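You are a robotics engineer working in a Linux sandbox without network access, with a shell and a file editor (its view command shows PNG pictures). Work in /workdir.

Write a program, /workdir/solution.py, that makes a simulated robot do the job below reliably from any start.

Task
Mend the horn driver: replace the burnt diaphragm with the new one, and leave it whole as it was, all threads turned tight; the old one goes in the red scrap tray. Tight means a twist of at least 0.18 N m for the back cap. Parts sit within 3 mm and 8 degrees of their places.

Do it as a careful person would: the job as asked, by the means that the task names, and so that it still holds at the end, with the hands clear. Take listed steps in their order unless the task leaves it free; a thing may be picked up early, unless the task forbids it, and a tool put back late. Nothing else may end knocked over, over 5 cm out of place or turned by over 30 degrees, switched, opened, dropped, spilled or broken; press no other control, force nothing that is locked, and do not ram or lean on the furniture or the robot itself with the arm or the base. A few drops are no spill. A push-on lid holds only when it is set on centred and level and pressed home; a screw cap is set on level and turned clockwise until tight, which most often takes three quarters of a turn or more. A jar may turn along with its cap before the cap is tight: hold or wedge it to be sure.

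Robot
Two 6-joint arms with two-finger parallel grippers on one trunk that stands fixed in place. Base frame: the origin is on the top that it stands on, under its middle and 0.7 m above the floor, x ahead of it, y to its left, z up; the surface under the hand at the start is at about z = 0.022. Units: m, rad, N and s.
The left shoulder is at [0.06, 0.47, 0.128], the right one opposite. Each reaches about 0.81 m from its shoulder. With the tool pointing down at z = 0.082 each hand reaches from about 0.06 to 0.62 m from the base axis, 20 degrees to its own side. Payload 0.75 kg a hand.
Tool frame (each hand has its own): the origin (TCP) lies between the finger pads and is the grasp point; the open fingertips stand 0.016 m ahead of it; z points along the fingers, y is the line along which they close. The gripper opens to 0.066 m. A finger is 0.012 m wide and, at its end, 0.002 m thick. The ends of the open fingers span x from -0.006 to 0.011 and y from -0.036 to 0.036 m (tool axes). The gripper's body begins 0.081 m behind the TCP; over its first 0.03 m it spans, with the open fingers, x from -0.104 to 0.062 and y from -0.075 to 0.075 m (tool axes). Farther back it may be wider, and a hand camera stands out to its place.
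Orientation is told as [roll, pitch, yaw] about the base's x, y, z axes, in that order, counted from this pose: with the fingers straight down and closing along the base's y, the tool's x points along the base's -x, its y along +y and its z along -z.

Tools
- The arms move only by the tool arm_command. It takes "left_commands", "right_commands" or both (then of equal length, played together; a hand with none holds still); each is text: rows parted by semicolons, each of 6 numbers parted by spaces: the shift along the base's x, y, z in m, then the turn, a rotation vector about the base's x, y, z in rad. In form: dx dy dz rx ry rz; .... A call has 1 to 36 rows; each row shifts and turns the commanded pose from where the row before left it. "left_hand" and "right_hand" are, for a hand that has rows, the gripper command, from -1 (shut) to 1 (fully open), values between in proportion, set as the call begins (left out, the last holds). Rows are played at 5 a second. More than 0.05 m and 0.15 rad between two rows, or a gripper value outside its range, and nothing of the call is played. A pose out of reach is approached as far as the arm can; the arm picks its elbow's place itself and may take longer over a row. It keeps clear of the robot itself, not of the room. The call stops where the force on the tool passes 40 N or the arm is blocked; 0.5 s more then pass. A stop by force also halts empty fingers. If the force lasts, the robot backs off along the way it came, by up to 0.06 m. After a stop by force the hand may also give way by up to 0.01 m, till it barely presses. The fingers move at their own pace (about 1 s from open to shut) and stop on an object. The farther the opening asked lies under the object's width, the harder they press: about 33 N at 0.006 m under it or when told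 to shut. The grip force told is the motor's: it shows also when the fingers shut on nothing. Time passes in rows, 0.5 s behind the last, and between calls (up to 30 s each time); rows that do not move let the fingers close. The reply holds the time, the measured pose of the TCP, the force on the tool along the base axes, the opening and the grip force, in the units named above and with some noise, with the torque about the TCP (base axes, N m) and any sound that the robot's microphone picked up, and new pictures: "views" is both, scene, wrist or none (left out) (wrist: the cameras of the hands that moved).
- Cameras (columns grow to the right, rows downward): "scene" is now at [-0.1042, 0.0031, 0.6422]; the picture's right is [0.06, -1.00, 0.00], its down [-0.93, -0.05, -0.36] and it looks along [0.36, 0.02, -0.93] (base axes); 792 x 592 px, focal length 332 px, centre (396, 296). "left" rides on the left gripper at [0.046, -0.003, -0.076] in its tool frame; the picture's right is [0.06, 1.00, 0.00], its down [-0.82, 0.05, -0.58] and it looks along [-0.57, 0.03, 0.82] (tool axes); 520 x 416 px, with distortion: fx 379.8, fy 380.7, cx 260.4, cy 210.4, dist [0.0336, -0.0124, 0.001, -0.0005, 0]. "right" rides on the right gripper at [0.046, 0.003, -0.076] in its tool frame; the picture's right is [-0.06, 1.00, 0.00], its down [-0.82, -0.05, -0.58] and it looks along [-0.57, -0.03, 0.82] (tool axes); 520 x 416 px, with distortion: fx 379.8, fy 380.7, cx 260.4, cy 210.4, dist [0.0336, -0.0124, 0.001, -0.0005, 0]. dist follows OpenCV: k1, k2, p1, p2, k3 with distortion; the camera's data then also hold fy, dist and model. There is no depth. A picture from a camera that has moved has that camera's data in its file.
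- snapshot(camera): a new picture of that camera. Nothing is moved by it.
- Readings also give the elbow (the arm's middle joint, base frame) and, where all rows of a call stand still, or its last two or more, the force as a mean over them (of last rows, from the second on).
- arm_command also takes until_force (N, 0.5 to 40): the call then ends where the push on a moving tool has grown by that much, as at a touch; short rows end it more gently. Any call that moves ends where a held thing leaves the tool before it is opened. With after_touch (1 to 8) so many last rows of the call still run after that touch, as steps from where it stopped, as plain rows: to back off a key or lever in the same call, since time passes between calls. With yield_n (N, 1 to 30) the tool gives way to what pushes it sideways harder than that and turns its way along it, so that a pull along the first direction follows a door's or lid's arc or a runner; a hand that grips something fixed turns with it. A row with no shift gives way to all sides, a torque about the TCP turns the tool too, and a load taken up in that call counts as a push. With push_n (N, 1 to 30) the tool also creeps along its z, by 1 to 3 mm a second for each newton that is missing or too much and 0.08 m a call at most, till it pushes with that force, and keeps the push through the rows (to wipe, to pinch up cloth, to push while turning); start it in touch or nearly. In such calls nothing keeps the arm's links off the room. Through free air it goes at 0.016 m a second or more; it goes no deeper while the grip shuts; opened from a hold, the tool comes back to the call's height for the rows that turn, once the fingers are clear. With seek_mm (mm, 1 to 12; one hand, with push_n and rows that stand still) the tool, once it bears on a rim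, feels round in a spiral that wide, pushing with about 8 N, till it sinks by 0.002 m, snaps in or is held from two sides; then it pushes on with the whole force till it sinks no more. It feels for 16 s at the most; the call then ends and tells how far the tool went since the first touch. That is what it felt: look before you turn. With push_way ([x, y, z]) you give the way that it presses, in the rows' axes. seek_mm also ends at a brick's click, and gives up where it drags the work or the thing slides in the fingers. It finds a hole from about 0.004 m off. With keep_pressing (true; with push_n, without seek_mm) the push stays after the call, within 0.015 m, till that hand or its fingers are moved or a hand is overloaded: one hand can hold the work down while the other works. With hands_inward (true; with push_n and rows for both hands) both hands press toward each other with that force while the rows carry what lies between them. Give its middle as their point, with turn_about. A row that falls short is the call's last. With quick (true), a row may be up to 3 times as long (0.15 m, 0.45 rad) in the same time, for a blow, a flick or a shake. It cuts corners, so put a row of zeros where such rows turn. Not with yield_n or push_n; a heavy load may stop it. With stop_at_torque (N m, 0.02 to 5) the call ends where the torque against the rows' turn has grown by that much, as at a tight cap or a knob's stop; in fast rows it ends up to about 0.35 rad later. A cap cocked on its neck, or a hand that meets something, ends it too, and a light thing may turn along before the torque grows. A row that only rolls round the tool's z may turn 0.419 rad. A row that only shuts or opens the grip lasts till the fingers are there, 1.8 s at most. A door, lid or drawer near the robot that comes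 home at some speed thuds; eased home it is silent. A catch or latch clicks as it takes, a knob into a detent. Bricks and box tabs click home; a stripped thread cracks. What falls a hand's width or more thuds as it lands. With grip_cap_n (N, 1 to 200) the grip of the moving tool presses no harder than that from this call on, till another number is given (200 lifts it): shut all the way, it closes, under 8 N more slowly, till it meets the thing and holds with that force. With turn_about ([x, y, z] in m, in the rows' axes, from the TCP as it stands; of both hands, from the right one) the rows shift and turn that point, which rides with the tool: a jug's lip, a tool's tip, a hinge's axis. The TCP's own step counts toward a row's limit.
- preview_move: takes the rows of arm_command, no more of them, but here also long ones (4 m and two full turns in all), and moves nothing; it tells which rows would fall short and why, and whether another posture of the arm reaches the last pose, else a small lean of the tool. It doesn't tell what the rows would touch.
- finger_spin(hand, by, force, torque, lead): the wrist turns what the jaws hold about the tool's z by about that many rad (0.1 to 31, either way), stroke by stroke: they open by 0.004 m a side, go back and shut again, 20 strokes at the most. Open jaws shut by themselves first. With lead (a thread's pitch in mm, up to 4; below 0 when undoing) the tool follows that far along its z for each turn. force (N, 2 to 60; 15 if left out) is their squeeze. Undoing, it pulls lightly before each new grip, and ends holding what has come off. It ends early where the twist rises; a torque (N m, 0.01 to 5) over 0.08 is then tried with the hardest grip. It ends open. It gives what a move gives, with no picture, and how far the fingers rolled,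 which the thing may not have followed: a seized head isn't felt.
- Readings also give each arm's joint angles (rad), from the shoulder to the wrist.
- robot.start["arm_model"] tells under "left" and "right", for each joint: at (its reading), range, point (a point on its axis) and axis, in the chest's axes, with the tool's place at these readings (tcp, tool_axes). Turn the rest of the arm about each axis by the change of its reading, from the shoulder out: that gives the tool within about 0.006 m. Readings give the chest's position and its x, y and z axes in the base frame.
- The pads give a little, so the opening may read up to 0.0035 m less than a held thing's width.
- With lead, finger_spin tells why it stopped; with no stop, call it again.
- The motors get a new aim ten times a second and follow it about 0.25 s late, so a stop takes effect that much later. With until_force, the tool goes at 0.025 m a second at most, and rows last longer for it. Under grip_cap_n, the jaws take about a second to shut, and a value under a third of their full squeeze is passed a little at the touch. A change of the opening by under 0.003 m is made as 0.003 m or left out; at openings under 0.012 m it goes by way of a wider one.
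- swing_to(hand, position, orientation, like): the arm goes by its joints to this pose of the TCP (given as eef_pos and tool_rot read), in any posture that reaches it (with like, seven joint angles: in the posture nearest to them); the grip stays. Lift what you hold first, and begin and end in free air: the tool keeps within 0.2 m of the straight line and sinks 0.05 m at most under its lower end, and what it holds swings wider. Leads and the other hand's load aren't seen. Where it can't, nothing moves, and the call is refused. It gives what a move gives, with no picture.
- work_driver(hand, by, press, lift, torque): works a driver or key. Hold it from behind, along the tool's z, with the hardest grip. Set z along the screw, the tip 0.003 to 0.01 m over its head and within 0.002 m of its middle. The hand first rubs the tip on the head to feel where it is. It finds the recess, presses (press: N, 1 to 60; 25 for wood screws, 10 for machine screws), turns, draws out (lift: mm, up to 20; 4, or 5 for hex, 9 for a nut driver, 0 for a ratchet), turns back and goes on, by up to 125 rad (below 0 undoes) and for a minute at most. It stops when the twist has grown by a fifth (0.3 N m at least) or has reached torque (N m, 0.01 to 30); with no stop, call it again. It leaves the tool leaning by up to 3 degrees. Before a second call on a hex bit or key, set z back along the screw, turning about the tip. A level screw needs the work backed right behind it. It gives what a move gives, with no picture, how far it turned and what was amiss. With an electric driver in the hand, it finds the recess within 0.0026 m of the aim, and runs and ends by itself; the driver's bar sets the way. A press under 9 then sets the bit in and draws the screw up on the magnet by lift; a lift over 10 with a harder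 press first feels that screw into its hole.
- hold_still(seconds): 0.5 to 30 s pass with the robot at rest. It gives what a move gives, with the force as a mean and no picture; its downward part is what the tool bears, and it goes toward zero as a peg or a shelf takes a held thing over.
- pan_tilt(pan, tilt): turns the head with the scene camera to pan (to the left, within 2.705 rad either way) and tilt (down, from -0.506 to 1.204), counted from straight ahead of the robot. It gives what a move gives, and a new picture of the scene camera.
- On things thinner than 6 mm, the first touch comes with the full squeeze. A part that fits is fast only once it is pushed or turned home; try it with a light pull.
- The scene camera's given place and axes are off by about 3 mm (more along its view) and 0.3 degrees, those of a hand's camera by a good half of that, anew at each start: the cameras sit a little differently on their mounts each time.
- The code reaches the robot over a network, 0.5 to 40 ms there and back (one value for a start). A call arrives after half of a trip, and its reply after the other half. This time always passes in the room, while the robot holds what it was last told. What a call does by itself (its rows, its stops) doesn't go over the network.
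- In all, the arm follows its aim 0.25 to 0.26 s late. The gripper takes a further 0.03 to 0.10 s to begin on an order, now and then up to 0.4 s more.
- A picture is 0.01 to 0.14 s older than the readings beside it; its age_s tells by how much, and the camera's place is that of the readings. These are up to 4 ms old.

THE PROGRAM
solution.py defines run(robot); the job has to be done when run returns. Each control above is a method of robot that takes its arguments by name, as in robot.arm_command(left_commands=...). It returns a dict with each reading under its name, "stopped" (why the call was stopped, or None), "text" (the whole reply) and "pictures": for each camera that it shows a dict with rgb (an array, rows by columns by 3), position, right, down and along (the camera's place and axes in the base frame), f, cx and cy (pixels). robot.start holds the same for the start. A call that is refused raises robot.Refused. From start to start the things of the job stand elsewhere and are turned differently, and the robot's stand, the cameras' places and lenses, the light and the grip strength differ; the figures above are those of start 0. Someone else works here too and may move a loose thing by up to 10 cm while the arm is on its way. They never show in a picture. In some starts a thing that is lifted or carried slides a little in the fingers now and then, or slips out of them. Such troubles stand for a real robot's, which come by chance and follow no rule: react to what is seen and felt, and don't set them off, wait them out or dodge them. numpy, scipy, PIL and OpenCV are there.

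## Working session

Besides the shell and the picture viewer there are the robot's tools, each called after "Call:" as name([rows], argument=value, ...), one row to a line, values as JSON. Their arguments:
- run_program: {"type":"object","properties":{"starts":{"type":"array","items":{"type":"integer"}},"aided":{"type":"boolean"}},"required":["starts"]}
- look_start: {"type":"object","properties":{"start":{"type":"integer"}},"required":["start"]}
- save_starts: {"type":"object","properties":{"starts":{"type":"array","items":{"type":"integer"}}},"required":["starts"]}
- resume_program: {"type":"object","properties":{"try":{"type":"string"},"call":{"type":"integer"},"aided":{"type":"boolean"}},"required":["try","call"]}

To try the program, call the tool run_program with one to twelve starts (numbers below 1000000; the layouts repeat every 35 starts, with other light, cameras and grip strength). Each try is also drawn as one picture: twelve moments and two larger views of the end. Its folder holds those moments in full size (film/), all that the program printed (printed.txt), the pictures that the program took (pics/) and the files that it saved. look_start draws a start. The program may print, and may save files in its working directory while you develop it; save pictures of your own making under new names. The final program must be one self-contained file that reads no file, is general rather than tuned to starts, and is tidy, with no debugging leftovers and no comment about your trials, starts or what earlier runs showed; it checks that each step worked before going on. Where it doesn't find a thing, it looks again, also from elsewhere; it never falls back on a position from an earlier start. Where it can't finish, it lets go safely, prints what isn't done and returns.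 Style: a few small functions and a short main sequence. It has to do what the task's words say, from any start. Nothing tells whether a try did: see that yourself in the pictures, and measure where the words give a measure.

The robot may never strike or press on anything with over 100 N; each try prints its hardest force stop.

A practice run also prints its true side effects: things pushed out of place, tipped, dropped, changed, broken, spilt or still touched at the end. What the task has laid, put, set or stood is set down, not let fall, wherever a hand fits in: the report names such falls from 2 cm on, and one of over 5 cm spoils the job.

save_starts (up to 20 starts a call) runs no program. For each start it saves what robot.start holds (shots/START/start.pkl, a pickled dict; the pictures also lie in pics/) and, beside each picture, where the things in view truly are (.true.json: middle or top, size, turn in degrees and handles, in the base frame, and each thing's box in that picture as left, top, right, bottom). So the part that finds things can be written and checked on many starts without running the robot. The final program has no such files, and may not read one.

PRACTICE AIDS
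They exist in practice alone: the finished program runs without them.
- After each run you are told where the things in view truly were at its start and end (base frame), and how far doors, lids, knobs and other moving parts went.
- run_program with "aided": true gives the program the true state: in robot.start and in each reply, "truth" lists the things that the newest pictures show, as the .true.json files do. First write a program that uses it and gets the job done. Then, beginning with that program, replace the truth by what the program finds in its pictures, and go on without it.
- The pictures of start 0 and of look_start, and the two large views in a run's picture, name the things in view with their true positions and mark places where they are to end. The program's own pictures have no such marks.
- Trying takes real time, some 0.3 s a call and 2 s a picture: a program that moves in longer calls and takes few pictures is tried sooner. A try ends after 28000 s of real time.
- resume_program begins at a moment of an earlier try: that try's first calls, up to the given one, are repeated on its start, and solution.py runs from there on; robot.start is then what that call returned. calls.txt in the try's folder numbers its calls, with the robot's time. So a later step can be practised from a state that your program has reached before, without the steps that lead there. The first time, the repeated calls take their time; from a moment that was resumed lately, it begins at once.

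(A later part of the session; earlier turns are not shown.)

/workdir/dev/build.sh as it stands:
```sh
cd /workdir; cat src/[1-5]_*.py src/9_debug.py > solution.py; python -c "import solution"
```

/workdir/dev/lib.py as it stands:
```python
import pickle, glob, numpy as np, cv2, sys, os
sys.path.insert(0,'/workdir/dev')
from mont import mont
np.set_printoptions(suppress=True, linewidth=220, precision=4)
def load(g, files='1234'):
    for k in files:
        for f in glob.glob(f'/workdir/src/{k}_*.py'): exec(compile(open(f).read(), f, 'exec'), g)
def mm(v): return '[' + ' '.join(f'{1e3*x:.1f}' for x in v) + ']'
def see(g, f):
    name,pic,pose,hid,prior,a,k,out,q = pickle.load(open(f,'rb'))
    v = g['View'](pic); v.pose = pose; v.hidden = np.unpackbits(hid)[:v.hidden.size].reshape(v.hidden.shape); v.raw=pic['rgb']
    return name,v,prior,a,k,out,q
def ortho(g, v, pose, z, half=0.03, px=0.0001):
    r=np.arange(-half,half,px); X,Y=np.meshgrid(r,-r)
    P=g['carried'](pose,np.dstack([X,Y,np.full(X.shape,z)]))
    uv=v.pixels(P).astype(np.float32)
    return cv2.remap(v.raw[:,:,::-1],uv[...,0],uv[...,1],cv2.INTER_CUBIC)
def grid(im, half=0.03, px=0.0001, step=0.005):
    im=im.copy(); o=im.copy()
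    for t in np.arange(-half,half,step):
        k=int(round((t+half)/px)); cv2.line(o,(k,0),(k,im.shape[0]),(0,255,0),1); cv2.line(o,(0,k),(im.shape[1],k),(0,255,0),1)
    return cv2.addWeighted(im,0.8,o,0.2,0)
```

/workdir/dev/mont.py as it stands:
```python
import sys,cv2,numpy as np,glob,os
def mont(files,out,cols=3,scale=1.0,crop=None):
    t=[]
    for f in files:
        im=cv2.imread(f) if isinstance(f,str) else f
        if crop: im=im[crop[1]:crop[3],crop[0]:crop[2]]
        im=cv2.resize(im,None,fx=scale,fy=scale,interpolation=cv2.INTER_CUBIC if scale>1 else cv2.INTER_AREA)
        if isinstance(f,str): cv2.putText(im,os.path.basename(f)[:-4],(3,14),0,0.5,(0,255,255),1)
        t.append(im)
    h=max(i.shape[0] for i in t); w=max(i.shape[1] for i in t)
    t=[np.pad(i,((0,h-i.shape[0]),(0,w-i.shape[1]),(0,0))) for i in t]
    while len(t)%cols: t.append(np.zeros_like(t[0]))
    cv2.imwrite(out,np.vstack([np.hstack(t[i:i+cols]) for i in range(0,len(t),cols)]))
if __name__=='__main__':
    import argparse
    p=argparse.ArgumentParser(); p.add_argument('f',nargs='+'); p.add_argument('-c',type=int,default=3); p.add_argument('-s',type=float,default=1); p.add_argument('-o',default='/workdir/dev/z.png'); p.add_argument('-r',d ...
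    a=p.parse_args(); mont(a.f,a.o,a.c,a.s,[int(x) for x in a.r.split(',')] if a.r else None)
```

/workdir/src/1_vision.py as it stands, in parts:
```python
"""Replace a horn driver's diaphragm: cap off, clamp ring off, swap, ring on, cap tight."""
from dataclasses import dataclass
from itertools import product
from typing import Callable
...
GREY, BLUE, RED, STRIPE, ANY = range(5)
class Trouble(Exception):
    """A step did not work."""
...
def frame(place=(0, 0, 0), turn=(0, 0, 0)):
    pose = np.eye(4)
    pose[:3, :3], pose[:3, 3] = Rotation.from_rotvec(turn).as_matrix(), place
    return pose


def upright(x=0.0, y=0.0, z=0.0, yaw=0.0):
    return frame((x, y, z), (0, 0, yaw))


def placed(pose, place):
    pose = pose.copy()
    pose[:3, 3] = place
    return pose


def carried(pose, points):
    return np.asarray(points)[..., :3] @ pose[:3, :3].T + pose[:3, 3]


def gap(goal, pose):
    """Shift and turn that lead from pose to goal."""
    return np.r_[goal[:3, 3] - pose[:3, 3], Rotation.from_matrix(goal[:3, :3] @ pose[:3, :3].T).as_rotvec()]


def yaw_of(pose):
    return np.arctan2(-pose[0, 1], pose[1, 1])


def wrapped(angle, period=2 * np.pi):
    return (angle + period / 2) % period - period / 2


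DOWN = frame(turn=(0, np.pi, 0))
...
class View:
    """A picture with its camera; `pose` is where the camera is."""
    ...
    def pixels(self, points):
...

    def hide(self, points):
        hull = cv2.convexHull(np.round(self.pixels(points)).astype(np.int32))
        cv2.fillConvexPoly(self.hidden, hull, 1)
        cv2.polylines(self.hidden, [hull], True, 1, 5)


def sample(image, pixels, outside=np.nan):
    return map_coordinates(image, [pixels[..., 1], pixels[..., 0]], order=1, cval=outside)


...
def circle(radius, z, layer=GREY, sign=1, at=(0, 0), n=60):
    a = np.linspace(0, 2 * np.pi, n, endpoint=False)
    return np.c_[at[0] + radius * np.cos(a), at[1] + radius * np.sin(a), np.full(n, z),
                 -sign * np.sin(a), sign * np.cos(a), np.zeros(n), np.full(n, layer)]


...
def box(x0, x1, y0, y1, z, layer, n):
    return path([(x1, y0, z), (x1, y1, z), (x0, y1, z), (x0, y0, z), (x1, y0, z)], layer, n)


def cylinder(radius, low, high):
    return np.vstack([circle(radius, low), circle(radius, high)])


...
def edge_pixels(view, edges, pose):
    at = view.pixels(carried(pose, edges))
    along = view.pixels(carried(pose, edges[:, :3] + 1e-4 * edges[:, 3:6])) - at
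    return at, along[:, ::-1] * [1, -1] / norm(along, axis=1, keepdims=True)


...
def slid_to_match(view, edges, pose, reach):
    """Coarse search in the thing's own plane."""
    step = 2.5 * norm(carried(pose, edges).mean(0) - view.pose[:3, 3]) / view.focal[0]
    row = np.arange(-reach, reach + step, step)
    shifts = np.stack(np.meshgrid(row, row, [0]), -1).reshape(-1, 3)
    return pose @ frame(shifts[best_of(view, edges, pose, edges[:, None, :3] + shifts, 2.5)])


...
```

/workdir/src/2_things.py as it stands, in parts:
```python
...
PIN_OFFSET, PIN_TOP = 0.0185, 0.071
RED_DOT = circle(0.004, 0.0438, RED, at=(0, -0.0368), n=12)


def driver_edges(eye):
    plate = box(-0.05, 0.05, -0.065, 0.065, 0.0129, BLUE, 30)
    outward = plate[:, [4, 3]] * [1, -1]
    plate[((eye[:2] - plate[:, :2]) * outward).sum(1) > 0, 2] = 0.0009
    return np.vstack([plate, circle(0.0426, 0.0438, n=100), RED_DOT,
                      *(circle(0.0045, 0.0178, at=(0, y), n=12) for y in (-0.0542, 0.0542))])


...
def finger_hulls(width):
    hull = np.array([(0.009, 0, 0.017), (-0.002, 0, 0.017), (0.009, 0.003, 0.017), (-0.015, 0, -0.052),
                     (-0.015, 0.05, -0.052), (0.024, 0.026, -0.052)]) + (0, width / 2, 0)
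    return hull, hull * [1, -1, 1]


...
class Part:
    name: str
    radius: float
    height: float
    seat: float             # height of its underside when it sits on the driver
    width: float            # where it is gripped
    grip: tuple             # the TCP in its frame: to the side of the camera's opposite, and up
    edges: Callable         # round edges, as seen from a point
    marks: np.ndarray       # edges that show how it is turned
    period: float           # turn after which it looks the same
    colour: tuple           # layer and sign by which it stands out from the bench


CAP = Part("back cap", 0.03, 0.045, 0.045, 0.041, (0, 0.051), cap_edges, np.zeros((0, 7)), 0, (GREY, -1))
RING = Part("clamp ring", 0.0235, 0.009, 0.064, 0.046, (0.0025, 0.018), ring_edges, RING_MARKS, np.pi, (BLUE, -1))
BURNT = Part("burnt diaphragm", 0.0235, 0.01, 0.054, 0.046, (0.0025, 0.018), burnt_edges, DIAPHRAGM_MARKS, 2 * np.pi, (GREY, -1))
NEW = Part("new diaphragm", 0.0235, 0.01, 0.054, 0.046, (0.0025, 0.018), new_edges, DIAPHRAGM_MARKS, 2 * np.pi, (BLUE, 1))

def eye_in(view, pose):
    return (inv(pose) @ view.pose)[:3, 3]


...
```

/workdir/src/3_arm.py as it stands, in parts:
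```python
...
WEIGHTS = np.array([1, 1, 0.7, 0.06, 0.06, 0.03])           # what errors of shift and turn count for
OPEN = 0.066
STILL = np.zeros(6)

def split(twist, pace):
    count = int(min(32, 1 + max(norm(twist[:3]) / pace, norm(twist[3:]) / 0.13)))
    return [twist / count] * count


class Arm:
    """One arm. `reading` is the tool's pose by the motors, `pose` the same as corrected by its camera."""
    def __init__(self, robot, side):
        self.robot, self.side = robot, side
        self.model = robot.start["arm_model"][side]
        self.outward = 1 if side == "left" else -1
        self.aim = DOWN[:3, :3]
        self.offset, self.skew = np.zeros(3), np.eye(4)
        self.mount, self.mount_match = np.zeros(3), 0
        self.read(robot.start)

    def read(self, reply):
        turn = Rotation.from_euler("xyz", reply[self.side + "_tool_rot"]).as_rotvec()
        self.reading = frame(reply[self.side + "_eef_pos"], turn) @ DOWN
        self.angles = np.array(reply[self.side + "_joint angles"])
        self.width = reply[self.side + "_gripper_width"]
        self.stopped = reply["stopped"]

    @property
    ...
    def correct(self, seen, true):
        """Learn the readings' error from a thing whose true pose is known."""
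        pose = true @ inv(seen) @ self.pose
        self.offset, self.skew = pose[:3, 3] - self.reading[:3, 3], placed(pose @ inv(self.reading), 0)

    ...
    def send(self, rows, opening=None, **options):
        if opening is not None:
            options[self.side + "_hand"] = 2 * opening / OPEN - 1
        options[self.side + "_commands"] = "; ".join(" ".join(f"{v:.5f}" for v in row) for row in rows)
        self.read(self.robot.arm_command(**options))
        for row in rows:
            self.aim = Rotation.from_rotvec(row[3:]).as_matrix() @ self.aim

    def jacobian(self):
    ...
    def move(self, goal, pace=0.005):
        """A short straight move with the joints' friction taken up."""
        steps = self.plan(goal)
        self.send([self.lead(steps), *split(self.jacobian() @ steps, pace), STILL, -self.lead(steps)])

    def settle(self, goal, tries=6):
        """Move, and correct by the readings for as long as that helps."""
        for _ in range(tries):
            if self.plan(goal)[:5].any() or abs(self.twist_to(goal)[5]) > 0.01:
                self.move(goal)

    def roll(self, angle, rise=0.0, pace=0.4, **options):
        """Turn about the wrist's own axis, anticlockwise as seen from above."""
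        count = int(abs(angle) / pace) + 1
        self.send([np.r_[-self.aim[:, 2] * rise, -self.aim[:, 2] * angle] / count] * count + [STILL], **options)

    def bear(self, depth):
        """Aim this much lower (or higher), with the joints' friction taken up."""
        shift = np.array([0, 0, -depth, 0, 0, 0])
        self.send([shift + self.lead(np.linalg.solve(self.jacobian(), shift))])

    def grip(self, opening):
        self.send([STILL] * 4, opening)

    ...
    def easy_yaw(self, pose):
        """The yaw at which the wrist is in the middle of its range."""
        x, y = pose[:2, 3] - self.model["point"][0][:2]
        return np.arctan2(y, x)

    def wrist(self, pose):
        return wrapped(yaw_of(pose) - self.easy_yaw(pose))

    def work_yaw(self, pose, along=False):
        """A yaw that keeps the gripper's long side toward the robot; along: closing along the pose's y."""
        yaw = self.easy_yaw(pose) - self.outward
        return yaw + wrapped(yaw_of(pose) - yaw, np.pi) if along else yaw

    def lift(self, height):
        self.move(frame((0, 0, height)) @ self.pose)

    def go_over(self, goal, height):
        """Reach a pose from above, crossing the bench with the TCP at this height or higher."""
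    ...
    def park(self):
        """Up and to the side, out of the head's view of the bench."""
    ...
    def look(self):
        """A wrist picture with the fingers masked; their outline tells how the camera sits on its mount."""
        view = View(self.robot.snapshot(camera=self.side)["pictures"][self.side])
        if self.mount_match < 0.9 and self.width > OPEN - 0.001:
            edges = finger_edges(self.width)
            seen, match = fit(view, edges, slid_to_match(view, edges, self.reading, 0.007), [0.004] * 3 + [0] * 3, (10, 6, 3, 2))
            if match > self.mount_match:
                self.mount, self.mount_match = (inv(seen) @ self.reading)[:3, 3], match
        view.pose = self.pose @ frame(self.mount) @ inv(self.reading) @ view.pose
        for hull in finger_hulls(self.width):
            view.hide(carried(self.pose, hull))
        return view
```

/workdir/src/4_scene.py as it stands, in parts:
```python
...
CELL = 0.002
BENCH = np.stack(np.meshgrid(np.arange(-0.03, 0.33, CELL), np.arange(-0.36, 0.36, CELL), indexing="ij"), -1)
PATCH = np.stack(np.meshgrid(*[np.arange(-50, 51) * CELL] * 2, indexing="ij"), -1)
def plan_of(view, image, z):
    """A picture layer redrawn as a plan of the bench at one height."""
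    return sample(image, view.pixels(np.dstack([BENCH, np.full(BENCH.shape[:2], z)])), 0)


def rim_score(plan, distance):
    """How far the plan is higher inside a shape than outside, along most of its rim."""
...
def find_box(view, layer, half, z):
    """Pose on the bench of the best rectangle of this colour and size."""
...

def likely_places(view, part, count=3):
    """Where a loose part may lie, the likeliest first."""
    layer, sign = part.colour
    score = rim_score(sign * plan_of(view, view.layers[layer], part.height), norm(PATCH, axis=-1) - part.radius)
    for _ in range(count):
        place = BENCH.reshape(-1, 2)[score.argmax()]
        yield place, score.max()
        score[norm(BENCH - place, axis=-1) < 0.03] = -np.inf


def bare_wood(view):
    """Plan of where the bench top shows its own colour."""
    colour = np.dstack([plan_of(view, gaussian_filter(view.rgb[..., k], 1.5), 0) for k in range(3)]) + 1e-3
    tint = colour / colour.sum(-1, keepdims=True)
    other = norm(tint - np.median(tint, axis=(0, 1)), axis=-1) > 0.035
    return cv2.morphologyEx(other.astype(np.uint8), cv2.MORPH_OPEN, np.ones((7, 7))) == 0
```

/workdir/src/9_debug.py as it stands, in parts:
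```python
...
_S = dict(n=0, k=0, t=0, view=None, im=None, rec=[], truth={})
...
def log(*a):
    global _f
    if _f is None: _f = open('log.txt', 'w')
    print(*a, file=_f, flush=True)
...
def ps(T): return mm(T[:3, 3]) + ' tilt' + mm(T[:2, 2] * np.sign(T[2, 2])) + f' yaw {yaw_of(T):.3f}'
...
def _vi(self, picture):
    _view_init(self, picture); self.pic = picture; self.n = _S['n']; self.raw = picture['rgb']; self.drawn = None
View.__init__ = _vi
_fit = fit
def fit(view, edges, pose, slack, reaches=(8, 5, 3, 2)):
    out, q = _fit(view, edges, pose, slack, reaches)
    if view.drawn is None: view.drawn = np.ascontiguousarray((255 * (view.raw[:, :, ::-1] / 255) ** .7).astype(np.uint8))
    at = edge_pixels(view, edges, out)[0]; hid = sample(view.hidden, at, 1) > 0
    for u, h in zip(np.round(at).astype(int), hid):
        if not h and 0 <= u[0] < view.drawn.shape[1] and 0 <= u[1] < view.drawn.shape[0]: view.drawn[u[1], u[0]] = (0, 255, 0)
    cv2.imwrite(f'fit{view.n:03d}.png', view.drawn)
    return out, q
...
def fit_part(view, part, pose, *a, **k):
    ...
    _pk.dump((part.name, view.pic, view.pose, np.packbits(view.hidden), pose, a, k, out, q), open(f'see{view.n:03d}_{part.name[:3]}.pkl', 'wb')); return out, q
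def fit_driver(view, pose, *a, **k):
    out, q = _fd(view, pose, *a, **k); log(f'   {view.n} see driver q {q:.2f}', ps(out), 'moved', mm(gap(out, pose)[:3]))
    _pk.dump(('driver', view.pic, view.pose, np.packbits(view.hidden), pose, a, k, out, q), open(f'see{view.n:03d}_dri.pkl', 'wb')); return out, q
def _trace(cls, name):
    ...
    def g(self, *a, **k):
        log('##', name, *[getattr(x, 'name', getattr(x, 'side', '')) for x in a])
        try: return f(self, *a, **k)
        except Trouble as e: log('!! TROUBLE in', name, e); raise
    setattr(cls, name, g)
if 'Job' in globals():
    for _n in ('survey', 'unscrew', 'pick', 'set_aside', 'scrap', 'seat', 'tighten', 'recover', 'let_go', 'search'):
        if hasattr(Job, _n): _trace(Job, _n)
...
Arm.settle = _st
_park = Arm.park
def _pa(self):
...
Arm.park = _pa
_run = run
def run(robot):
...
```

```bash
cd /workdir; grep -h 'scene driver' runs/016*/log.txt; cat > dev/s2.py <<'E'
from lib import *
load(globals())
import re
for d in sorted(glob.glob('/workdir/runs/016_start*')):
    f=sorted(glob.glob(d+'/scene*.pkl'))[0]; n=int(f[-7:-4])
    T={}
    for l in open(d+'/log.txt'):
        m=re.match(r'(\d+) \d+s',l)
        if m and int(m[1])>n: break
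        m=re.match(r'\s+T (.*) \[(.*)\]',l)
        if m: T[m[1]]=np.array(eval(m[2]))
    v=View(pickle.load(open(f,'rb')))
    print(d[-8:],end=' ')
    drv=find_box(v,BLUE,(0.05,0.065),0.0129)[:2,3]
    for p in (CAP,RING,BURNT,NEW):
        key=[k for k in T if k.split()[0]==p.name.split()[0] or p.name in k][0]; t=T[key]
        layer,sign={CAP:(BLUE,1),RING:(BLUE,-1),BURNT:(BLUE,1),NEW:(BLUE,1)}[p]
        score=rim_score(sign*plan_of(v,v.layers[layer],p.height/2),norm(PATCH,axis=-1)-p.radius)
        for o in [drv]+[T[k][:2] for k in T if k!=key]: score[norm(BENCH-o,axis=-1)<0.045]=-9
        r=[]
        for _ in range(3):
            a=BENCH.reshape(-1,2)[score.argmax()]; r.append((a,score.max())); score[norm(BENCH-a,axis=-1)<0.03]=-9
        print(p.name[:3],' '.join(('*%.0f:'%(1e3*norm(a-t[:2])) if norm(a-t[:2])<.02 else '')+'%.2f'%s for a,s in r[:3]),end=' | ')
    print()
E
python3 dev/s2.py; cat > dev/s3.py <<'E'
from lib import *
load(globals())
ims=[]
for s in (0,2,5,9,13,17,22,30):
    v=View(pickle.load(open(f'/workdir/shots/{s}/start.pkl','rb'))['pictures']['scene']) if 0 else None
for d in sorted(glob.glob('/workdir/runs/016_start*')):
    f=sorted(glob.glob(d+'/scene*.pkl'))[0]
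    v=View(pickle.load(open(f,'rb')))
    colour = np.dstack([plan_of(v, gaussian_filter(v.rgb[..., k], 1.5), 0) for k in range(3)]) + 1e-3
    tint = colour / colour.sum(-1, keepdims=True); med=np.median(tint,axis=(0,1))
    dist=norm(tint-med,axis=-1)
    rad=(BENCH[...,0]>0.31)&(BENCH[...,1]>0.13)&(BENCH[...,1]<0.25)
    wood=(BENCH[...,0]>0.22)&(BENCH[...,0]<0.28)&(BENCH[...,1]<-0.14)&(BENCH[...,1]>-0.25)
    print(d[-3:],med,np.median(tint[rad],0)-med,np.percentile(dist[rad],[20,50]),np.percentile(dist[wood],[50,95]),np.median(colour[rad].sum(-1))/np.median(colour.sum(-1)))
    im=np.clip(colour[::-1,::-1,::-1]*110,0,255).astype(np.uint8)
    g=np.clip(dist*255/0.06,0,255).astype(np.uint8)[::-1,::-1]
    ims.append(np.vstack([im,np.dstack([g]*3)]))
mont(ims[:8],'/workdir/dev/z.png',4,1)
E
python3 dev/s3.py
```

```text
scene driver [141.6 -50.2 0.0] tilt[0.0 0.0] yaw 0.003 0.86328125
scene driver [140.5 -45.4 0.0] tilt[0.0 0.0] yaw 0.001 0.87109375
scene driver [138.5 -3.1 -0.0] tilt[0.0 0.0] yaw 0.002 0.87890625
scene driver [143.0 -46.7 0.0] tilt[0.0 0.0] yaw -0.008 0.80078125
scene driver [138.3 -48.8 0.0] tilt[0.0 0.0] yaw 0.002 0.87109375
scene driver [139.8 -49.0 0.0] tilt[0.0 0.0] yaw -0.007 0.796875
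scene driver [141.6 -51.7 0.0] tilt[0.0 0.0] yaw -0.002 0.84375
scene driver [143.8 -48.6 0.0] tilt[0.0 0.0] yaw 0.002 0.78125
scene driver [141.9 -52.0 0.0] tilt[0.0 0.0] yaw 0.000 0.87109375
scene driver [139.1 -48.2 0.0] tilt[0.0 0.0] yaw -0.007 0.8671875
6_start0 bac *7:0.56 0.54 0.49 | cla *6:1.12 0.62 0.42 | bur *5:1.03 0.60 0.52 | new *7:1.98 0.60 0.52 | 
6_start1 bac *4:0.57 0.44 0.39 | cla *5:0.96 0.67 0.51 | bur *8:1.02 0.59 0.53 | new *8:2.06 0.59 0.53 | 
_start10 bac *4:0.67 0.55 0.51 | cla *2:0.95 0.65 0.50 | bur *4:1.38 0.67 0.59 | new *3:2.49 0.67 0.59 | 
_start11 bac *6:0.68 0.49 0.45 | cla *7:1.15 0.66 0.40 | bur *8:1.05 0.68 0.59 | new *9:2.64 0.68 0.59 | 
6_start2 bac *1:0.68 0.48 0.48 | cla *2:1.02 0.86 0.49 | bur *4:1.34 0.66 0.58 | new *5:2.42 0.66 0.58 | 
6_start4 bac *4:0.61 0.51 0.51 | cla *2:0.94 0.60 0.51 | bur *2:1.13 0.65 0.54 | new *6:2.21 0.65 0.54 | 
6_start5 bac *4:0.67 0.55 0.49 | cla *5:0.93 0.57 0.54 | bur *5:1.07 0.67 0.58 | new *4:2.30 0.67 0.58 | 
6_start6 bac *7:0.58 0.52 0.43 | cla *6:1.02 0.61 0.49 | bur *8:1.15 0.63 0.51 | new *9:2.26 0.63 0.51 | 
6_start7 bac *4:0.70 0.50 0.47 | cla *4:1.05 0.67 0.53 | bur *5:1.09 0.68 0.57 | new *5:2.46 0.68 0.57 | 
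6_start9 bac *1:0.56 0.41 0.41 | cla *1:1.05 0.56 0.51 | bur *3:0.95 0.59 0.52 | new *5:1.98 0.59 0.52 | 
rt0 [0.4056 0.3483 0.2451] [-0.0247  0.0192  0.0069] [0.0294 0.0319] [0.0037 0.0085] 0.9468136196177834
rt1 [0.4214 0.3536 0.2239] [-0.0262  0.0207  0.0067] [0.0324 0.0342] [0.0031 0.0069] 1.0059139550508989
t10 [0.4078 0.3529 0.2384] [-0.0205  0.0212  0.0007] [0.0271 0.0297] [0.0141 0.1629] 1.0482983194347264
t11 [0.439  0.3413 0.2184] [-0.0195  0.0193  0.0017] [0.0265 0.0278] [0.0068 0.0124] 0.9775458824116672
rt2 [0.4282 0.3481 0.2233] [-0.0257  0.0219  0.004 ] [0.0318 0.0342] [0.0043 0.0988] 0.9768895562858713
rt4 [0.4073 0.3487 0.2436] [-0.0223  0.0194  0.0037] [0.0285 0.0296] [0.0036 0.0088] 1.0230895416119057
rt5 [0.4168 0.3507 0.2319] [-0.0245  0.0216  0.0039] [0.0308 0.033 ] [0.0038 0.0112] 0.9975206290765346
rt6 [0.4246 0.3446 0.2309] [-0.0224  0.0192  0.0036] [0.0287 0.0295] [0.007  0.0114] 0.9783530464316468
rt7 [0.4265 0.3446 0.2282] [-0.0229  0.0217  0.0023] [0.0301 0.0314] [0.003  0.0071] 0.9310827162819154
rt9 [0.4222 0.3497 0.2264] [-0.0239  0.0214  0.0046] [0.03   0.0323] [0.0058 0.011 ] 1.0237455535068016
```

View /workdir/dev/z.png

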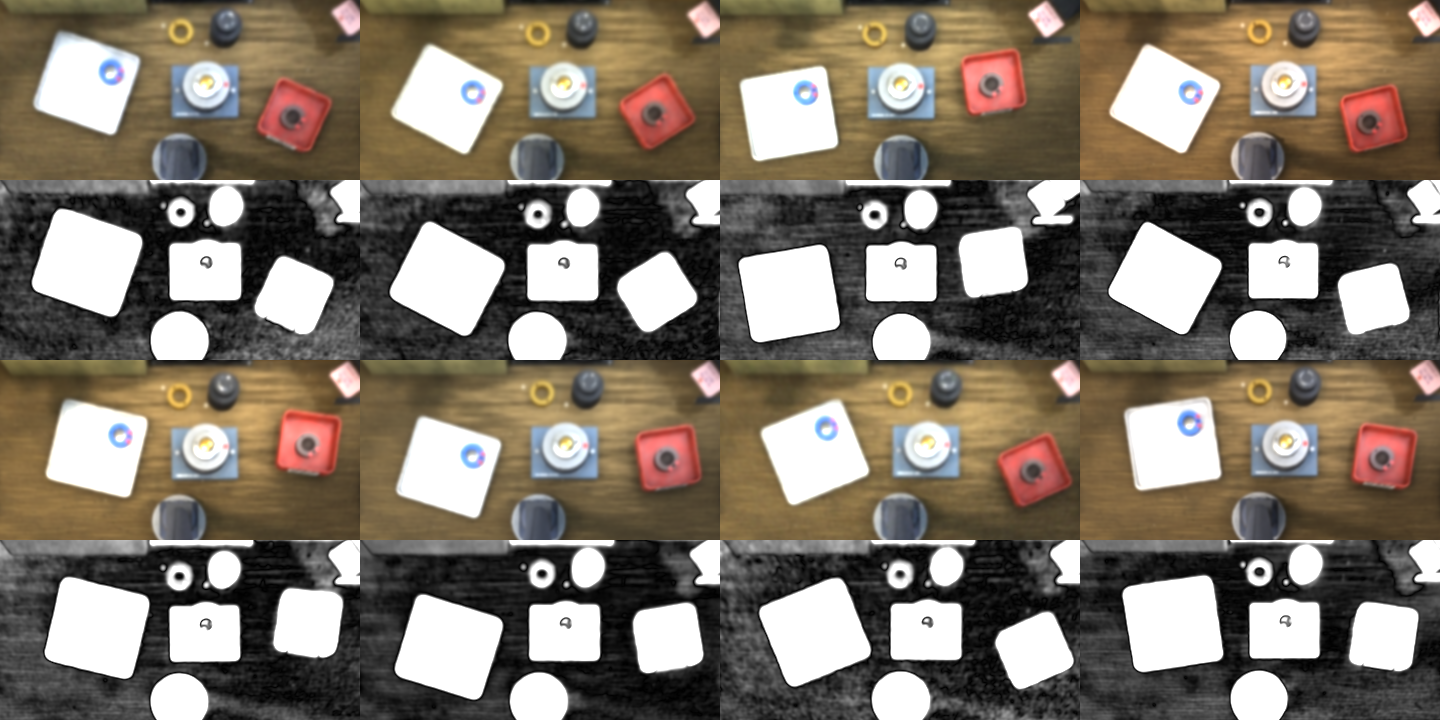

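```bash
cd /workdir; cat > dev/s4.py <<'E'
from lib import *
load(globals())
ims=[]
for d in sorted(glob.glob('/workdir/runs/016_start*')):
    f=sorted(glob.glob(d+'/scene*.pkl'))[0]
    tray=find_box(View(pickle.load(open(f,'rb'))),RED,(0.055,0.055),0.025)
    f=sorted(glob.glob(d+'/see*_bur.pkl'))[-2]
    name,v,prior,a,k,out,q=see(globals(),f)
    v.hide(carried(out,cylinder(0.0245,0,0.01)))
    E=box(-.055,.055,-.055,.055,0.025,RED,24)
    res=[]
    for sh in ((0,0,0),(0.012,-0.01,0),(0.06,0.02,0),(-0.03,0.05,0)):
        p=frame(sh)@tray
        o,q=fit(v,E,slid_to_match(v,E,p,0.02),[0.01,0.01,0.005,0.02,0.02,0.1],(12,8,5,3,2)); res.append(o)
        print(f'{q:.2f}',mm(gap(o,tray)[[0,1,2,5]]),end=' | ')
    print()
    im=np.ascontiguousarray(v.raw[:,:,::-1])
    for u,h in zip(edge_pixels(v,E,res[0])[0],sample(v.hidden,edge_pixels(v,E,res[0])[0],1)>0):
        if not h: cv2.circle(im,tuple(np.round(u).astype(int).tolist()),1,(0,255,0),-1)
    ims.append(im)
mont(ims[:6],'/workdir/dev/z.png',3,.9)
E
python3 dev/s4.py
```

```text
1.00 [1.5 -0.5 0.7 22.2] | 1.00 [1.5 -0.5 0.8 23.4] | 0.17 [35.8 11.7 -0.2 23.7] | 0.29 [-43.1 67.7 0.1 15.1] | 
1.00 [2.0 -2.2 0.3 35.2] | 1.00 [2.0 -2.1 0.3 34.8] | 0.25 [40.9 22.3 0.3 26.8] | 0.35 [-21.6 38.7 -4.2 45.4] | 
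1.00 [0.2 -1.1 -0.7 5.6] | 1.00 [0.2 -1.1 -0.7 5.9] | 0.17 [36.4 30.0 0.1 -34.5] | 0.38 [-19.6 39.5 2.0 -7.5] | 
1.00 [2.9 -5.3 -0.5 6.0] | 1.00 [2.9 -5.3 -0.5 5.0] | 0.25 [83.6 11.1 -0.4 -34.0] | 0.49 [-7.7 39.9 -0.9 -0.5] | 
1.00 [0.6 2.8 -0.2 -21.0] | 1.00 [0.6 2.8 -0.2 -20.9] | 0.25 [56.5 42.6 -0.0 0.1] | 0.18 [-49.7 54.0 1.0 -42.9] | 
1.00 [-0.6 0.3 -0.5 -6.5] | 1.00 [-0.6 0.3 -0.5 -6.1] | 0.12 [44.7 6.7 0.1 2.3] | 0.47 [-6.2 39.6 -0.5 -10.3] | 
1.00 [-0.7 -0.1 -2.2 -39.4] | 1.00 [-0.7 -0.0 -2.2 -40.2] | 0.21 [41.9 17.1 -0.0 -19.7] | 0.24 [-16.4 34.2 -0.8 -36.1] | 
0.97 [1.7 -2.2 0.3 -8.9] | 0.97 [1.7 -2.2 0.3 -9.0] | 0.25 [48.0 37.7 0.4 56.3] | 0.28 [-24.5 56.4 0.1 26.2] | 
1.00 [1.6 -1.7 -1.7 2.2] | 1.00 [1.6 -1.7 -1.7 2.4] | 0.08 [85.2 30.4 -0.2 -39.3] | 0.19 [-39.5 72.6 -0.3 -50.7] | 
1.00 [-0.8 -5.4 -1.3 -38.4] | 1.00 [-0.8 -5.4 -1.3 -38.7] | 0.08 [79.9 17.2 0.0 -182.6] | 0.47 [-14.8 34.2 -1.7 -35.3] | 
```

```bash
cd /workdir; cp -r src dev/src_016; python3 - <<'E'
import re
def sub(f,a,b,n=1):
    s=open(f).read(); assert s.count(a)>=1,(f,a); open(f,'w').write(s.replace(a,b) if n==0 else s.replace(a,b,n))
f='src/1_vision.py'
sub(f,'from dataclasses import dataclass\n','from copy import copy\nfrom dataclasses import dataclass\n')
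sub(f,'''    def hide(self, points):
        hull = cv2.convexHull(np.round(self.pixels(points)).astype(np.int32))
        cv2.fillConvexPoly(self.hidden, hull, 1)
        cv2.polylines(self.hidden, [hull], True, 1, 5)
''','''    def without(self, *bodies):
        """The same view with these convex bodies masked out."""
        view = copy(self)
        view.hidden = self.hidden.copy()
        for points in bodies:
            hull = cv2.convexHull(np.round(self.pixels(points)).astype(np.int32))
            cv2.fillConvexPoly(view.hidden, hull, 1)
            cv2.polylines(view.hidden, [hull], True, 1, 5)
        return view
''')
sub(f,'''def wrapped(angle''','''def lean_of(pose):
    """The turn by which a pose's z leans away from the vertical."""
    return np.cross((0, 0, 1), pose[:3, 2])


def wrapped(angle''')
f='src/2_things.py'
sub(f,'''RED_DOT = circle(0.004, 0.0438, RED, at=(0, -0.0368), n=12)
''','''RED_DOT = circle(0.004, 0.0438, RED, at=(0, -0.0368), n=12)
TRAY_RIM, TRAY_FLOOR = box(-0.055, 0.055, -0.055, 0.055, 0.025, RED, 24), 0.004
''')
sub(f,'''    colour: tuple           # layer and sign by which it stands out from the bench
''','''    blueness: int           # whether it is more or less blue than the bench
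''')
sub(f,'0.03, 0.045, 0.045, 0.041,','0.03, 0.045, 0.051, 0.041,')
sub(f,'0, (GREY, -1))','0, 1)'); sub(f,'np.pi, (BLUE, -1))','np.pi, -1)'); sub(f,'np.pi, (GREY, -1))','np.pi, 1)'); sub(f,'np.pi, (BLUE, 1))','np.pi, 1)')
sub(f,'# height of its underside when it sits on the driver','# height of its underside when it is set on the driver')
s=open(f).read(); i=s.index('def fit_driver')
s=s[:i]+'''def fits_askew(view, part, pose, reach):
    """Poses that match a part which may have come to rest higher, or leaning; level ones first."""
    for z, lean in product((0, 0.01), ((0, 0, 0), (0.25, 0, 0), (-0.25, 0, 0), (0, 0.25, 0), (0, -0.25, 0))):
        seen, match = fit_part(view, part, pose @ frame((0, 0, z), lean), reach, 0.08, 0.01)
        if match > 0.65:
            yield seen


def fit_driver(view, pose, reach, top, tilt):
    """top: radius and height of what stands on the driver's neck."""
    edges = driver_edges(eye_in(view, pose))
    pose = slid_to_match(view, edges, pose, reach)
    view = view.without(carried(pose, cylinder(top[0], 0.045, top[1])))
    return fit(view, edges, pose, [0.02, 0.02, 0.01, tilt, tilt, 0.1], (12, 8, 5, 3, 2))


def fit_tray(view, pose):
    pose = slid_to_match(view, TRAY_RIM, pose, 0.02)
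    return fit(view, TRAY_RIM, pose, [0.01, 0.01, 0.005, 0.02, 0.02, 0.1], (12, 8, 5, 3, 2))
'''
open(f,'w').write(s)
f='src/3_arm.py'
sub(f,'self.aim = DOWN[:3, :3]','self.axis = DOWN[:3, 2]')
sub(f,'''        self.stopped = reply["stopped"]
''','''        self.load = -reply[self.side + "_contact_force"][2]
        self.torque = reply[self.side + "_moment"][2]
''')
sub(f,'''        self.read(self.robot.arm_command(**options))
        for row in rows:
            self.aim = Rotation.from_rotvec(row[3:]).as_matrix() @ self.aim
''','''        try:
            reply = self.robot.arm_command(**options)
        except self.robot.Refused as refusal:
            raise Trouble(refusal)
        self.read(reply)
        for row in rows:
            self.axis = Rotation.from_rotvec(row[3:]).apply(self.axis)
        if reply["stopped"]:
            self.axis = self.reading[:3, 2]
            if "stop_at_torque" not in options:
                raise Trouble(reply["stopped"])
''')
sub(f,'np.r_[-self.aim[:, 2] * rise, -self.aim[:, 2] * angle]','np.r_[-self.axis * rise, -self.axis * angle]')
sub(f,'''        for hull in finger_hulls(self.width):
            view.hide(carried(self.pose, hull))
        return view
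''','''        return view.without(*(carried(self.pose, hull) for hull in finger_hulls(self.width)))
''')
f='src/4_scene.py'
s=open(f).read(); i=s.index('def likely_places'); j=s.index('def bare_wood')
s=s[:i]+'''def find_driver(view):
    """Pose of the driver and how well it matches; the red dot tells which way round it stands."""
    plate = find_box(view, BLUE, (0.05, 0.065), 0.0129)
    pose = max(plate, plate @ upright(yaw=np.pi), key=lambda way: sample(view.layers[RED], view.pixels(carried(way, RED_DOT)), 0).max())
    return fit(view, driver_edges(eye_in(view, pose)), pose, [0.005, 0.005, 0, 0, 0, 0.1], (3, 2))


def distance_from(pose):
    return norm(BENCH - pose[:2, 3], axis=-1)


def likely_places(view, part, near, taken):
    """Where a loose part may lie, the likeliest first. taken: poses of other things."""
    score = rim_score(part.blueness * plan_of(view, view.layers[BLUE], part.height / 2), norm(PATCH, axis=-1) - part.radius)
    score *= np.exp(-(distance_from(near) / 0.3) ** 2) * (distance_from(upright()) > 0.07)
    for pose in taken:
        score[distance_from(pose) < 0.045] = 0
    for _ in range(4):
        pose = upright(*BENCH.reshape(-1, 2)[score.argmax()])
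        yield pose
        score[distance_from(pose) < 0.03] = 0


'''+s[j:].replace('0.035','0.022')
open(f,'w').write(s)
E
cat > src/5_job.py <<'E'


# ---------------------------------------------------------------- the job

LEAD = 0.002 / (2 * np.pi)      # the cap's thread, m per rad
STROKE = 5.2                    # what the wrist turns in one grip, rad
CAP_HOME = 0.045                # height of the cap's rim when it is screwed down
TIGHT = 0.25                    # twist from which on the cap counts as tight, N m
HEAD_POSES = (0.0, 1.2), (0.2, 1.1), (-0.2, 1.1)
TRIES = 5


def grip_pose(part, pose, yaw, above=0.0):
    """Where the tool takes a part; it leans along only if the part clearly leans."""
    side, height = part.grip
    lean = lean_of(pose) * (norm(lean_of(pose)) > 0.08)
    return frame(pose[:3, 3], lean) @ upright(yaw=yaw) @ frame((side, 0, height + above)) @ DOWN


class Job:
    def __init__(self, robot):
        self.robot = robot
        self.left, self.right = Arm(robot, "left"), Arm(robot, "right")
        self.arm = self.right               # the arm at work; the other one is parked
        self.overview = self.driver = self.tray = None
        self.stack = {BURNT, RING, CAP}     # parts that sit on the driver
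        self.lying = {}                     # loose parts and their poses
        self.part = self.held = None        # the part in hand and its pose in the tool's frame

    # -- what is where

    def seat_of(self, part):
        return self.driver @ upright(z=part.seat)

    def pose_of(self, part):
        return self.seat_of(part) if part in self.stack else self.lying[part]

    def in_hand(self):
        return self.arm.pose @ self.held

    def over_neck(self, pose):
        return norm(gap(pose, self.driver)[:2]) < 0.03

    def forget(self, part):
        self.stack.discard(part)
        self.lying.pop(part, None)

    def note(self, part, pose):
        """Record a part as seen: on its seat, or loose."""
        miss = gap(pose, self.seat_of(part))
        turned = part.period and abs(wrapped(yaw_of(pose) - yaw_of(self.driver), part.period)) > 0.15
        self.forget(part)
        if norm(miss[:2]) < 0.002 and miss[2] < 0.0025 and norm(lean_of(pose)) < 0.06 and not turned:
            self.stack.add(part)
        else:
            self.lying[part] = pose

    def gripping(self, part):
        return abs(self.arm.width - part.width) < 0.004

    def free_spot(self):
        """A roomy place on the bench, near the driver if there is one."""
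        free = bare_wood(self.overview)
        for part, pose in self.lying.items():
            free &= distance_from(pose) > part.radius
        room = np.minimum(distance_transform_edt(np.pad(free, 1))[1:-1, 1:-1] * CELL, 0.058)
        wish = frame((0.1, 0.03 * self.arm.outward, 0)) @ self.driver
        return np.r_[BENCH.reshape(-1, 2)[(room - 0.1 * distance_from(wish)).argmax()], 0]

    # -- looking

    def survey(self):
        """Clear the head's view and find the driver and the scrap tray."""
        self.left.park()
        self.right.park()
        for pan, tilt in HEAD_POSES:
            self.overview = View(self.robot.pan_tilt(pan=pan, tilt=tilt)["pictures"]["scene"])
            driver, match = find_driver(self.overview)
            log('scene driver', ps(driver), match)
            if match > 0.5:
                self.driver, self.tray = driver, find_box(self.overview, RED, (0.055, 0.055), 0.025)
                return
        raise Trouble("the driver is nowhere to be seen")

    def use(self, arm):
        (self.right if arm is self.left else self.left).park()
        self.arm = arm
        return arm

    def arm_for(self, pose):
        return self.use(self.left if pose[1, 3] > self.driver[1, 3] + 0.07 else self.right)

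    def past_hand(self, view):
        """The view with the part in hand masked out."""
        if not self.part:
            return view
        height = 0.031 if self.part is CAP else self.part.height
        return view.without(carried(self.in_hand(), cylinder(self.part.radius + 0.001, 0, height)))

    def see_driver(self, first=False):
        """Take a wrist picture and correct the arm's readings by the driver in it."""
        view = self.arm.look()
        top = (0.031, 0.082) if CAP in self.stack else (0.025, 0.054 + 0.01 * len(self.stack))
        seen, match = fit_driver(self.past_hand(view), self.driver, 0.025 if first else 0.005, top, 0.1 if first else 0.003)
        if match < 0.5:
            raise Trouble("the driver is not where it was")
        self.arm.correct(seen, self.driver)
        view.pose = self.driver @ inv(seen) @ view.pose
        return view

    def over_driver(self):
        self.arm.go_over(upright(*self.driver[:2, 3], 0.165, self.arm.easy_yaw(self.driver)) @ DOWN, 0.16)
        return self.see_driver(first=True)

    def see(self, view, part, pose, reach=0.004, **slack):
        pose, match = fit_part(view, part, pose, reach, **slack)
        if match < 0.55:
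            raise Trouble(f"the {part.name} is not where it should be")
        return pose

    def check_hold(self, view):
        """Learn how the part sits in the fingers now."""
        if not self.gripping(self.part):
            raise Trouble(f"the {self.part.name} has slipped out")
        pose, match = fit_part(view, self.part, self.in_hand(), 0.006, tilt=0.04)
        if match < 0.65:
            pose = next(fits_askew(view, self.part, self.in_hand(), 0.008), pose if match > 0.55 else None)
        if pose is None:
            raise Trouble(f"the {self.part.name} sits badly in the fingers")
        self.held = inv(self.arm.pose) @ pose

    def inspect(self, part, place):
        """Look down on a place from the wrist; gives the part's pose if it is there."""
        arm = self.arm_for(place)
        if self.over_neck(place):
            view, guess = self.over_driver(), self.seat_of(part)
        else:
            guess = upright(*place[:2, 3], 0.002)
            arm.go_over(guess @ upright(z=0.15, yaw=arm.work_yaw(guess)) @ frame((-0.04, 0, 0)) @ DOWN, 0.16)
            view = arm.look()
        lowest = part.seat - part.height / 3
        others = [pose for other, pose in self.lying.items() if other is not part]
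        for pose in fits_askew(view, part, guess, 0.035):
            if all(norm(gap(pose, other)[:2]) > 0.02 for other in others) and (pose[2, 3] > lowest or not self.over_neck(pose)):
                return pose

    def find(self, part):
        """Look for a part where it was last, then wherever the head sees its like."""
        last = self.pose_of(part)
        taken = [self.driver, *(pose for other, pose in self.lying.items() if other is not part)]
        for place in (last, *likely_places(self.overview, part, last, taken), self.driver):
            pose = self.inspect(part, place)
            if pose is not None:
                return self.note(part, pose)
        raise Trouble(f"the {part.name} is nowhere to be seen")

    # -- taking and setting down

    def pick(self, part):
        """Grip a part and lift it clear."""
        if part is CAP and CAP in self.stack:
            self.unscrew()
        pose = self.pose_of(part)
        arm, on_driver = self.arm_for(pose), self.over_neck(pose)
        for above in (0.06, 0.02, 0):
            goal, first = grip_pose(part, pose, arm.work_yaw(pose, part is not CAP), above), above > 0.03
            arm.go_over(goal, 0.15) if above else arm.settle(goal)
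            view = self.see_driver(first) if on_driver else arm.look()
            if part in self.stack:
                self.see(view, part, pose)
            else:
                pose = self.lying[part] = self.see(view, part, pose, 0.025 if first else 0.004, depth=0.01, tilt=0.04)
        arm.settle(grip_pose(part, pose, arm.work_yaw(pose, part is not CAP)))
        arm.grip(GRIP)
        if not self.gripping(part):
            raise Trouble(f"missed the {part.name}")
        self.forget(part)
        self.part, self.held = part, inv(arm.pose) @ pose
        arm.lift(PIN_TOP + 0.015 - pose[2, 3] if on_driver else 0.03)
        if arm.load > 10:
            self.let_go(pose)
            raise Trouble(f"the {part.name} is stuck")
        self.check_hold(arm.look())

    def carry(self, place):
        """Bring the part in hand, level, to just above a place."""
        turn = self.arm.work_yaw(frame(place)) + yaw_of(self.in_hand()) - self.arm.yaw()
        goal = upright(*(place + (0, 0, 0.03)), turn) @ inv(self.held)
        self.arm.go_over(goal, PIN_TOP + 0.018 + goal[2, 3] - place[2] - 0.03)

    def lower(self, pose, pace=0.005):
        self.arm.move(frame((0, 0, -0.001)) @ pose @ inv(self.held), pace)

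    def let_go(self, pose):
        """Lower the part in hand to this pose, open and rise."""
        self.lower(pose)
        self.lying[self.part], self.part = pose, None
        self.arm.grip(0.06)
        self.arm.lift(0.035)
        self.arm.grip(OPEN)

    def set_down(self, part, place):
        self.let_go(upright(*place, yaw_of(self.in_hand())))
        self.lying[part] = self.see(self.arm.look(), part, self.lying[part], 0.01, depth=0.01, tilt=0.04)

    def set_aside(self, part):
        self.pick(part)
        spot = self.free_spot()
        self.carry(spot)
        self.check_hold(self.arm.look())
        self.set_down(part, spot)

    def scrap(self, part):
        self.pick(part)
        self.carry(carried(self.tray, (0, 0, TRAY_FLOOR)))
        view = self.arm.look()
        self.check_hold(view)
        tray, match = fit_tray(self.past_hand(view), self.tray)
        log('   TRAY', match, mm(gap(tray, self.tray)))
        if match < 0.7:
            raise Trouble("the scrap tray is not where it was")
        self.set_down(part, carried(tray, (0, 0, TRAY_FLOOR)))

    # -- putting together

    def line_up(self, target):
        """Hold the part just above the pins, straight over its seat."""
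        hover = placed(target, (*target[:2, 3], PIN_TOP + 0.006))
        for _ in range(5):
            self.arm.settle(hover @ inv(self.held))
            self.check_hold(self.see_driver())
            miss = gap(hover, self.in_hand())
            log('   LINEUP', mm(miss))
            if norm(miss[:2]) < 0.0008 and abs(miss[5]) < 0.02:
                return

    def slide_on(self, target):
        """Lower the part onto its seat; tells whether it got past the tips of the pins."""
        for _ in range(2):
            self.lower(target, 0.003)
            self.check_hold(self.see_driver())
            height = self.in_hand()[2, 3]
            log('   DOWN', mm(gap(target, self.in_hand())))
            if not target[2, 3] + 0.002 < height < PIN_TOP - 0.002:
                break
        return height < PIN_TOP - 0.002

    def seat(self, part):
        if part in self.stack:
            return
        self.pick(part)
        arm = self.arm
        turn = arm.work_yaw(self.driver) + yaw_of(self.in_hand()) - arm.yaw()
        if part.period:
            turn += wrapped(yaw_of(self.driver) - turn, part.period)
        target = upright(*self.driver[:2, 3], part.seat, turn)
        arm.go_over(upright(*self.driver[:2, 3], 0.1, turn) @ inv(self.held), 0.12)
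        self.check_hold(self.see_driver(first=True))
        for _ in range(4):
            self.line_up(target)
            if self.slide_on(target):
                break
            arm.lift(0.012)
        else:
            raise Trouble(f"the {part.name} does not go on")
        self.part = None
        self.stack.add(part)
        arm.grip(OPEN)
        arm.lift(0.025)
        pose = self.see(self.see_driver(), part, target, tilt=0.05)
        log('   SEATED', mm(gap(target, pose)))
        self.note(part, pose)
        if part not in self.stack:
            raise Trouble(f"the {part.name} does not sit right")

    # -- the thread

    def cap_height(self, guess):
        return self.see(self.see_driver(), CAP, self.driver @ upright(z=guess))[2, 3]

    def over_cap(self, wrist):
        """Bring the open fingers over the cap with the wrist wound up; tells the yaw and the height of the cap's rim."""
        arm = self.use(self.right)
        height = self.see(self.over_driver(), CAP, self.driver @ upright(z=(CAP_HOME + CAP.seat) / 2))[2, 3]
        arm.roll(wrist)
        yaw = arm.yaw()
        arm.settle(grip_pose(CAP, self.driver @ upright(z=height), yaw, 0.025), 3)
        return yaw, height

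    def take_cap(self, yaw, height):
        """Grip the cap on the driver's axis; tells the height of its rim."""
        height = self.cap_height(height)
        self.arm.settle(grip_pose(CAP, self.driver @ upright(z=height), yaw))
        self.arm.grip(GRIP)
        if not self.gripping(CAP):
            raise Trouble("missed the back cap")
        log('   CAP', height)
        return height

    def unscrew(self):
        yaw, height = self.over_cap(-STROKE / 2)
        for _ in range(8):
            height = self.take_cap(yaw, height)
            angle = np.clip((CAP.seat - height) / LEAD + 3, 1, STROKE)
            self.arm.roll(angle)
            self.arm.grip(OPEN)
            if angle < STROKE:
                self.arm.lift(0.02)
                self.arm.roll(STROKE / 2 - angle)
                return
            self.arm.roll(-angle)
        raise Trouble("the back cap does not come loose")

    def tighten_stroke(self, free):
        """One stroke, fast for the angle that is surely free and then feeling for the stop; tells whether it came."""
        arm = self.arm
        arm.bear(0.002)
        if free > 0.3:
            arm.roll(-free, -free * LEAD, stop_at_torque=0.3)
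        for _ in range(20):
            step = min(0.05 if arm.torque > 0.15 else 1.5, arm.wrist(arm.pose) + STROKE / 2)
            if arm.torque > TIGHT or step < 0.04:
                break
            arm.roll(-step, -step * LEAD, pace=0.05, stop_at_torque=0.15)
        tight = arm.torque > TIGHT
        if tight and arm.torque < TIGHT + 0.15:
            arm.roll(-0.06)
        arm.bear(-0.002)
        arm.grip(OPEN)
        return tight

    def screw_on(self, cap):
        self.seat(cap)
        yaw, height = self.over_cap(STROKE / 2)
        for _ in range(7):
            height = self.take_cap(yaw, height)
            if self.tighten_stroke(min((height - CAP_HOME) / LEAD - 1.5, STROKE)):
                if self.cap_height(height) < CAP_HOME + 0.0015:
                    return
                break
            self.arm.roll(STROKE / 2 - self.arm.wrist(self.arm.pose))
        self.set_aside(cap)
        raise Trouble("the back cap does not screw down")

    # -- when something goes wrong

    def free_hand(self):
        """Empty the hand: a part that is still in it is set down on the bench."""
        if self.part and self.gripping(self.part):
            self.survey()
            spot = self.free_spot()
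            self.carry(spot)
            self.let_go(upright(*spot, yaw_of(self.in_hand())))
        elif self.part:
            self.lying[self.part], self.part = self.in_hand(), None
        self.arm.grip(OPEN)

    def attempt(self, step, part):
        """Do a step; after a mishap, take stock and try again. Tells whether it was done."""
        for again in range(TRIES):
            try:
                if again or self.driver is None:
                    self.free_hand()
                    self.survey()
                if part not in self.stack | self.lying.keys():
                    self.lying[part] = next(likely_places(self.overview, part, self.driver, [self.driver]))
                if again:
                    self.find(part)
                step(part)
                return True
            except Trouble as trouble:
                print(f"{part.name}: {trouble}")
                log('!! TROUBLE', trouble)
        return False

    def clear_hands(self):
        for step in (self.free_hand, self.left.park, self.right.park):
            try:
                step()
            except Trouble as trouble:
                print(f"While clearing the hands: {trouble}")


def run(robot):
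    job = Job(robot)
    steps = [("take the back cap off", job.set_aside, CAP),
             ("take the clamp ring off", job.set_aside, RING),
             ("put the burnt diaphragm in the scrap tray", job.scrap, BURNT),
             ("fit the new diaphragm", job.seat, NEW),
             ("put the clamp ring back", job.seat, RING),
             ("screw the back cap on tight", job.screw_on, CAP)]
    while steps and job.attempt(*steps[0][1:]):
        print("Done:", steps.pop(0)[0])
    job.clear_hands()
    for name, _, _ in steps:
        print("Not done:", name)
E
python3 - <<'E'
def sub(f,a,b):
    s=open(f).read(); assert s.count(a)>=1,(f,a); open(f,'w').write(s.replace(a,b,1))
sub('/workdir/src/3_arm.py','OPEN = 0.066\n','OPEN, GRIP = 0.066, 0.03\n')
f='/workdir/src/9_debug.py'
sub(f,"'tighten', 'recover', 'let_go', 'search'","'screw_on', 'free_hand', 'find', 'inspect', 'tighten_stroke'")
sub(f,"""        try: return f(self, *a, **k)
        except Trouble as e: log('!! TROUBLE in', name, e); raise
""","""        return f(self, *a, **k)
""")
sub(f,"*[getattr(x, 'name', getattr(x, 'side', '')) for x in a]","*[getattr(x, 'name', None) or (mm(x[:3, 3]) if np.ndim(x) == 2 else x) for x in a]")
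sub(f,"self.drawn = None\n","self.drawn = [None]\n")
s=open(f).read()
s=s.replace("if view.drawn is None: view.drawn =","if view.drawn[0] is None: view.drawn[0] =").replace("view.drawn.shape","view.drawn[0].shape").replace("view.drawn[u[1]","view.drawn[0][u[1]").replace(".png', view.drawn)",".png', view.drawn[0])")
i=s.index('_park = Arm.park'); j=s.index('_run = run')
s=s[:i]+'''_survey = Job.survey
def _su(self):
    try: _survey(self)
    finally:
        if self.overview is not None: _pk.dump(self.overview.pic, open(f"scene{_S['n']:03d}.pkl", 'wb'))
Job.survey = _su
'''+s[j:]
open(f,'w').write(s)
E
sh dev/build.sh; python3 -c "import solution"; df -h /workdir | tail -1; du -sh runs
```

```text
/dev/vda        252G  3.3G   78G   5% /
1.7G	runs
```

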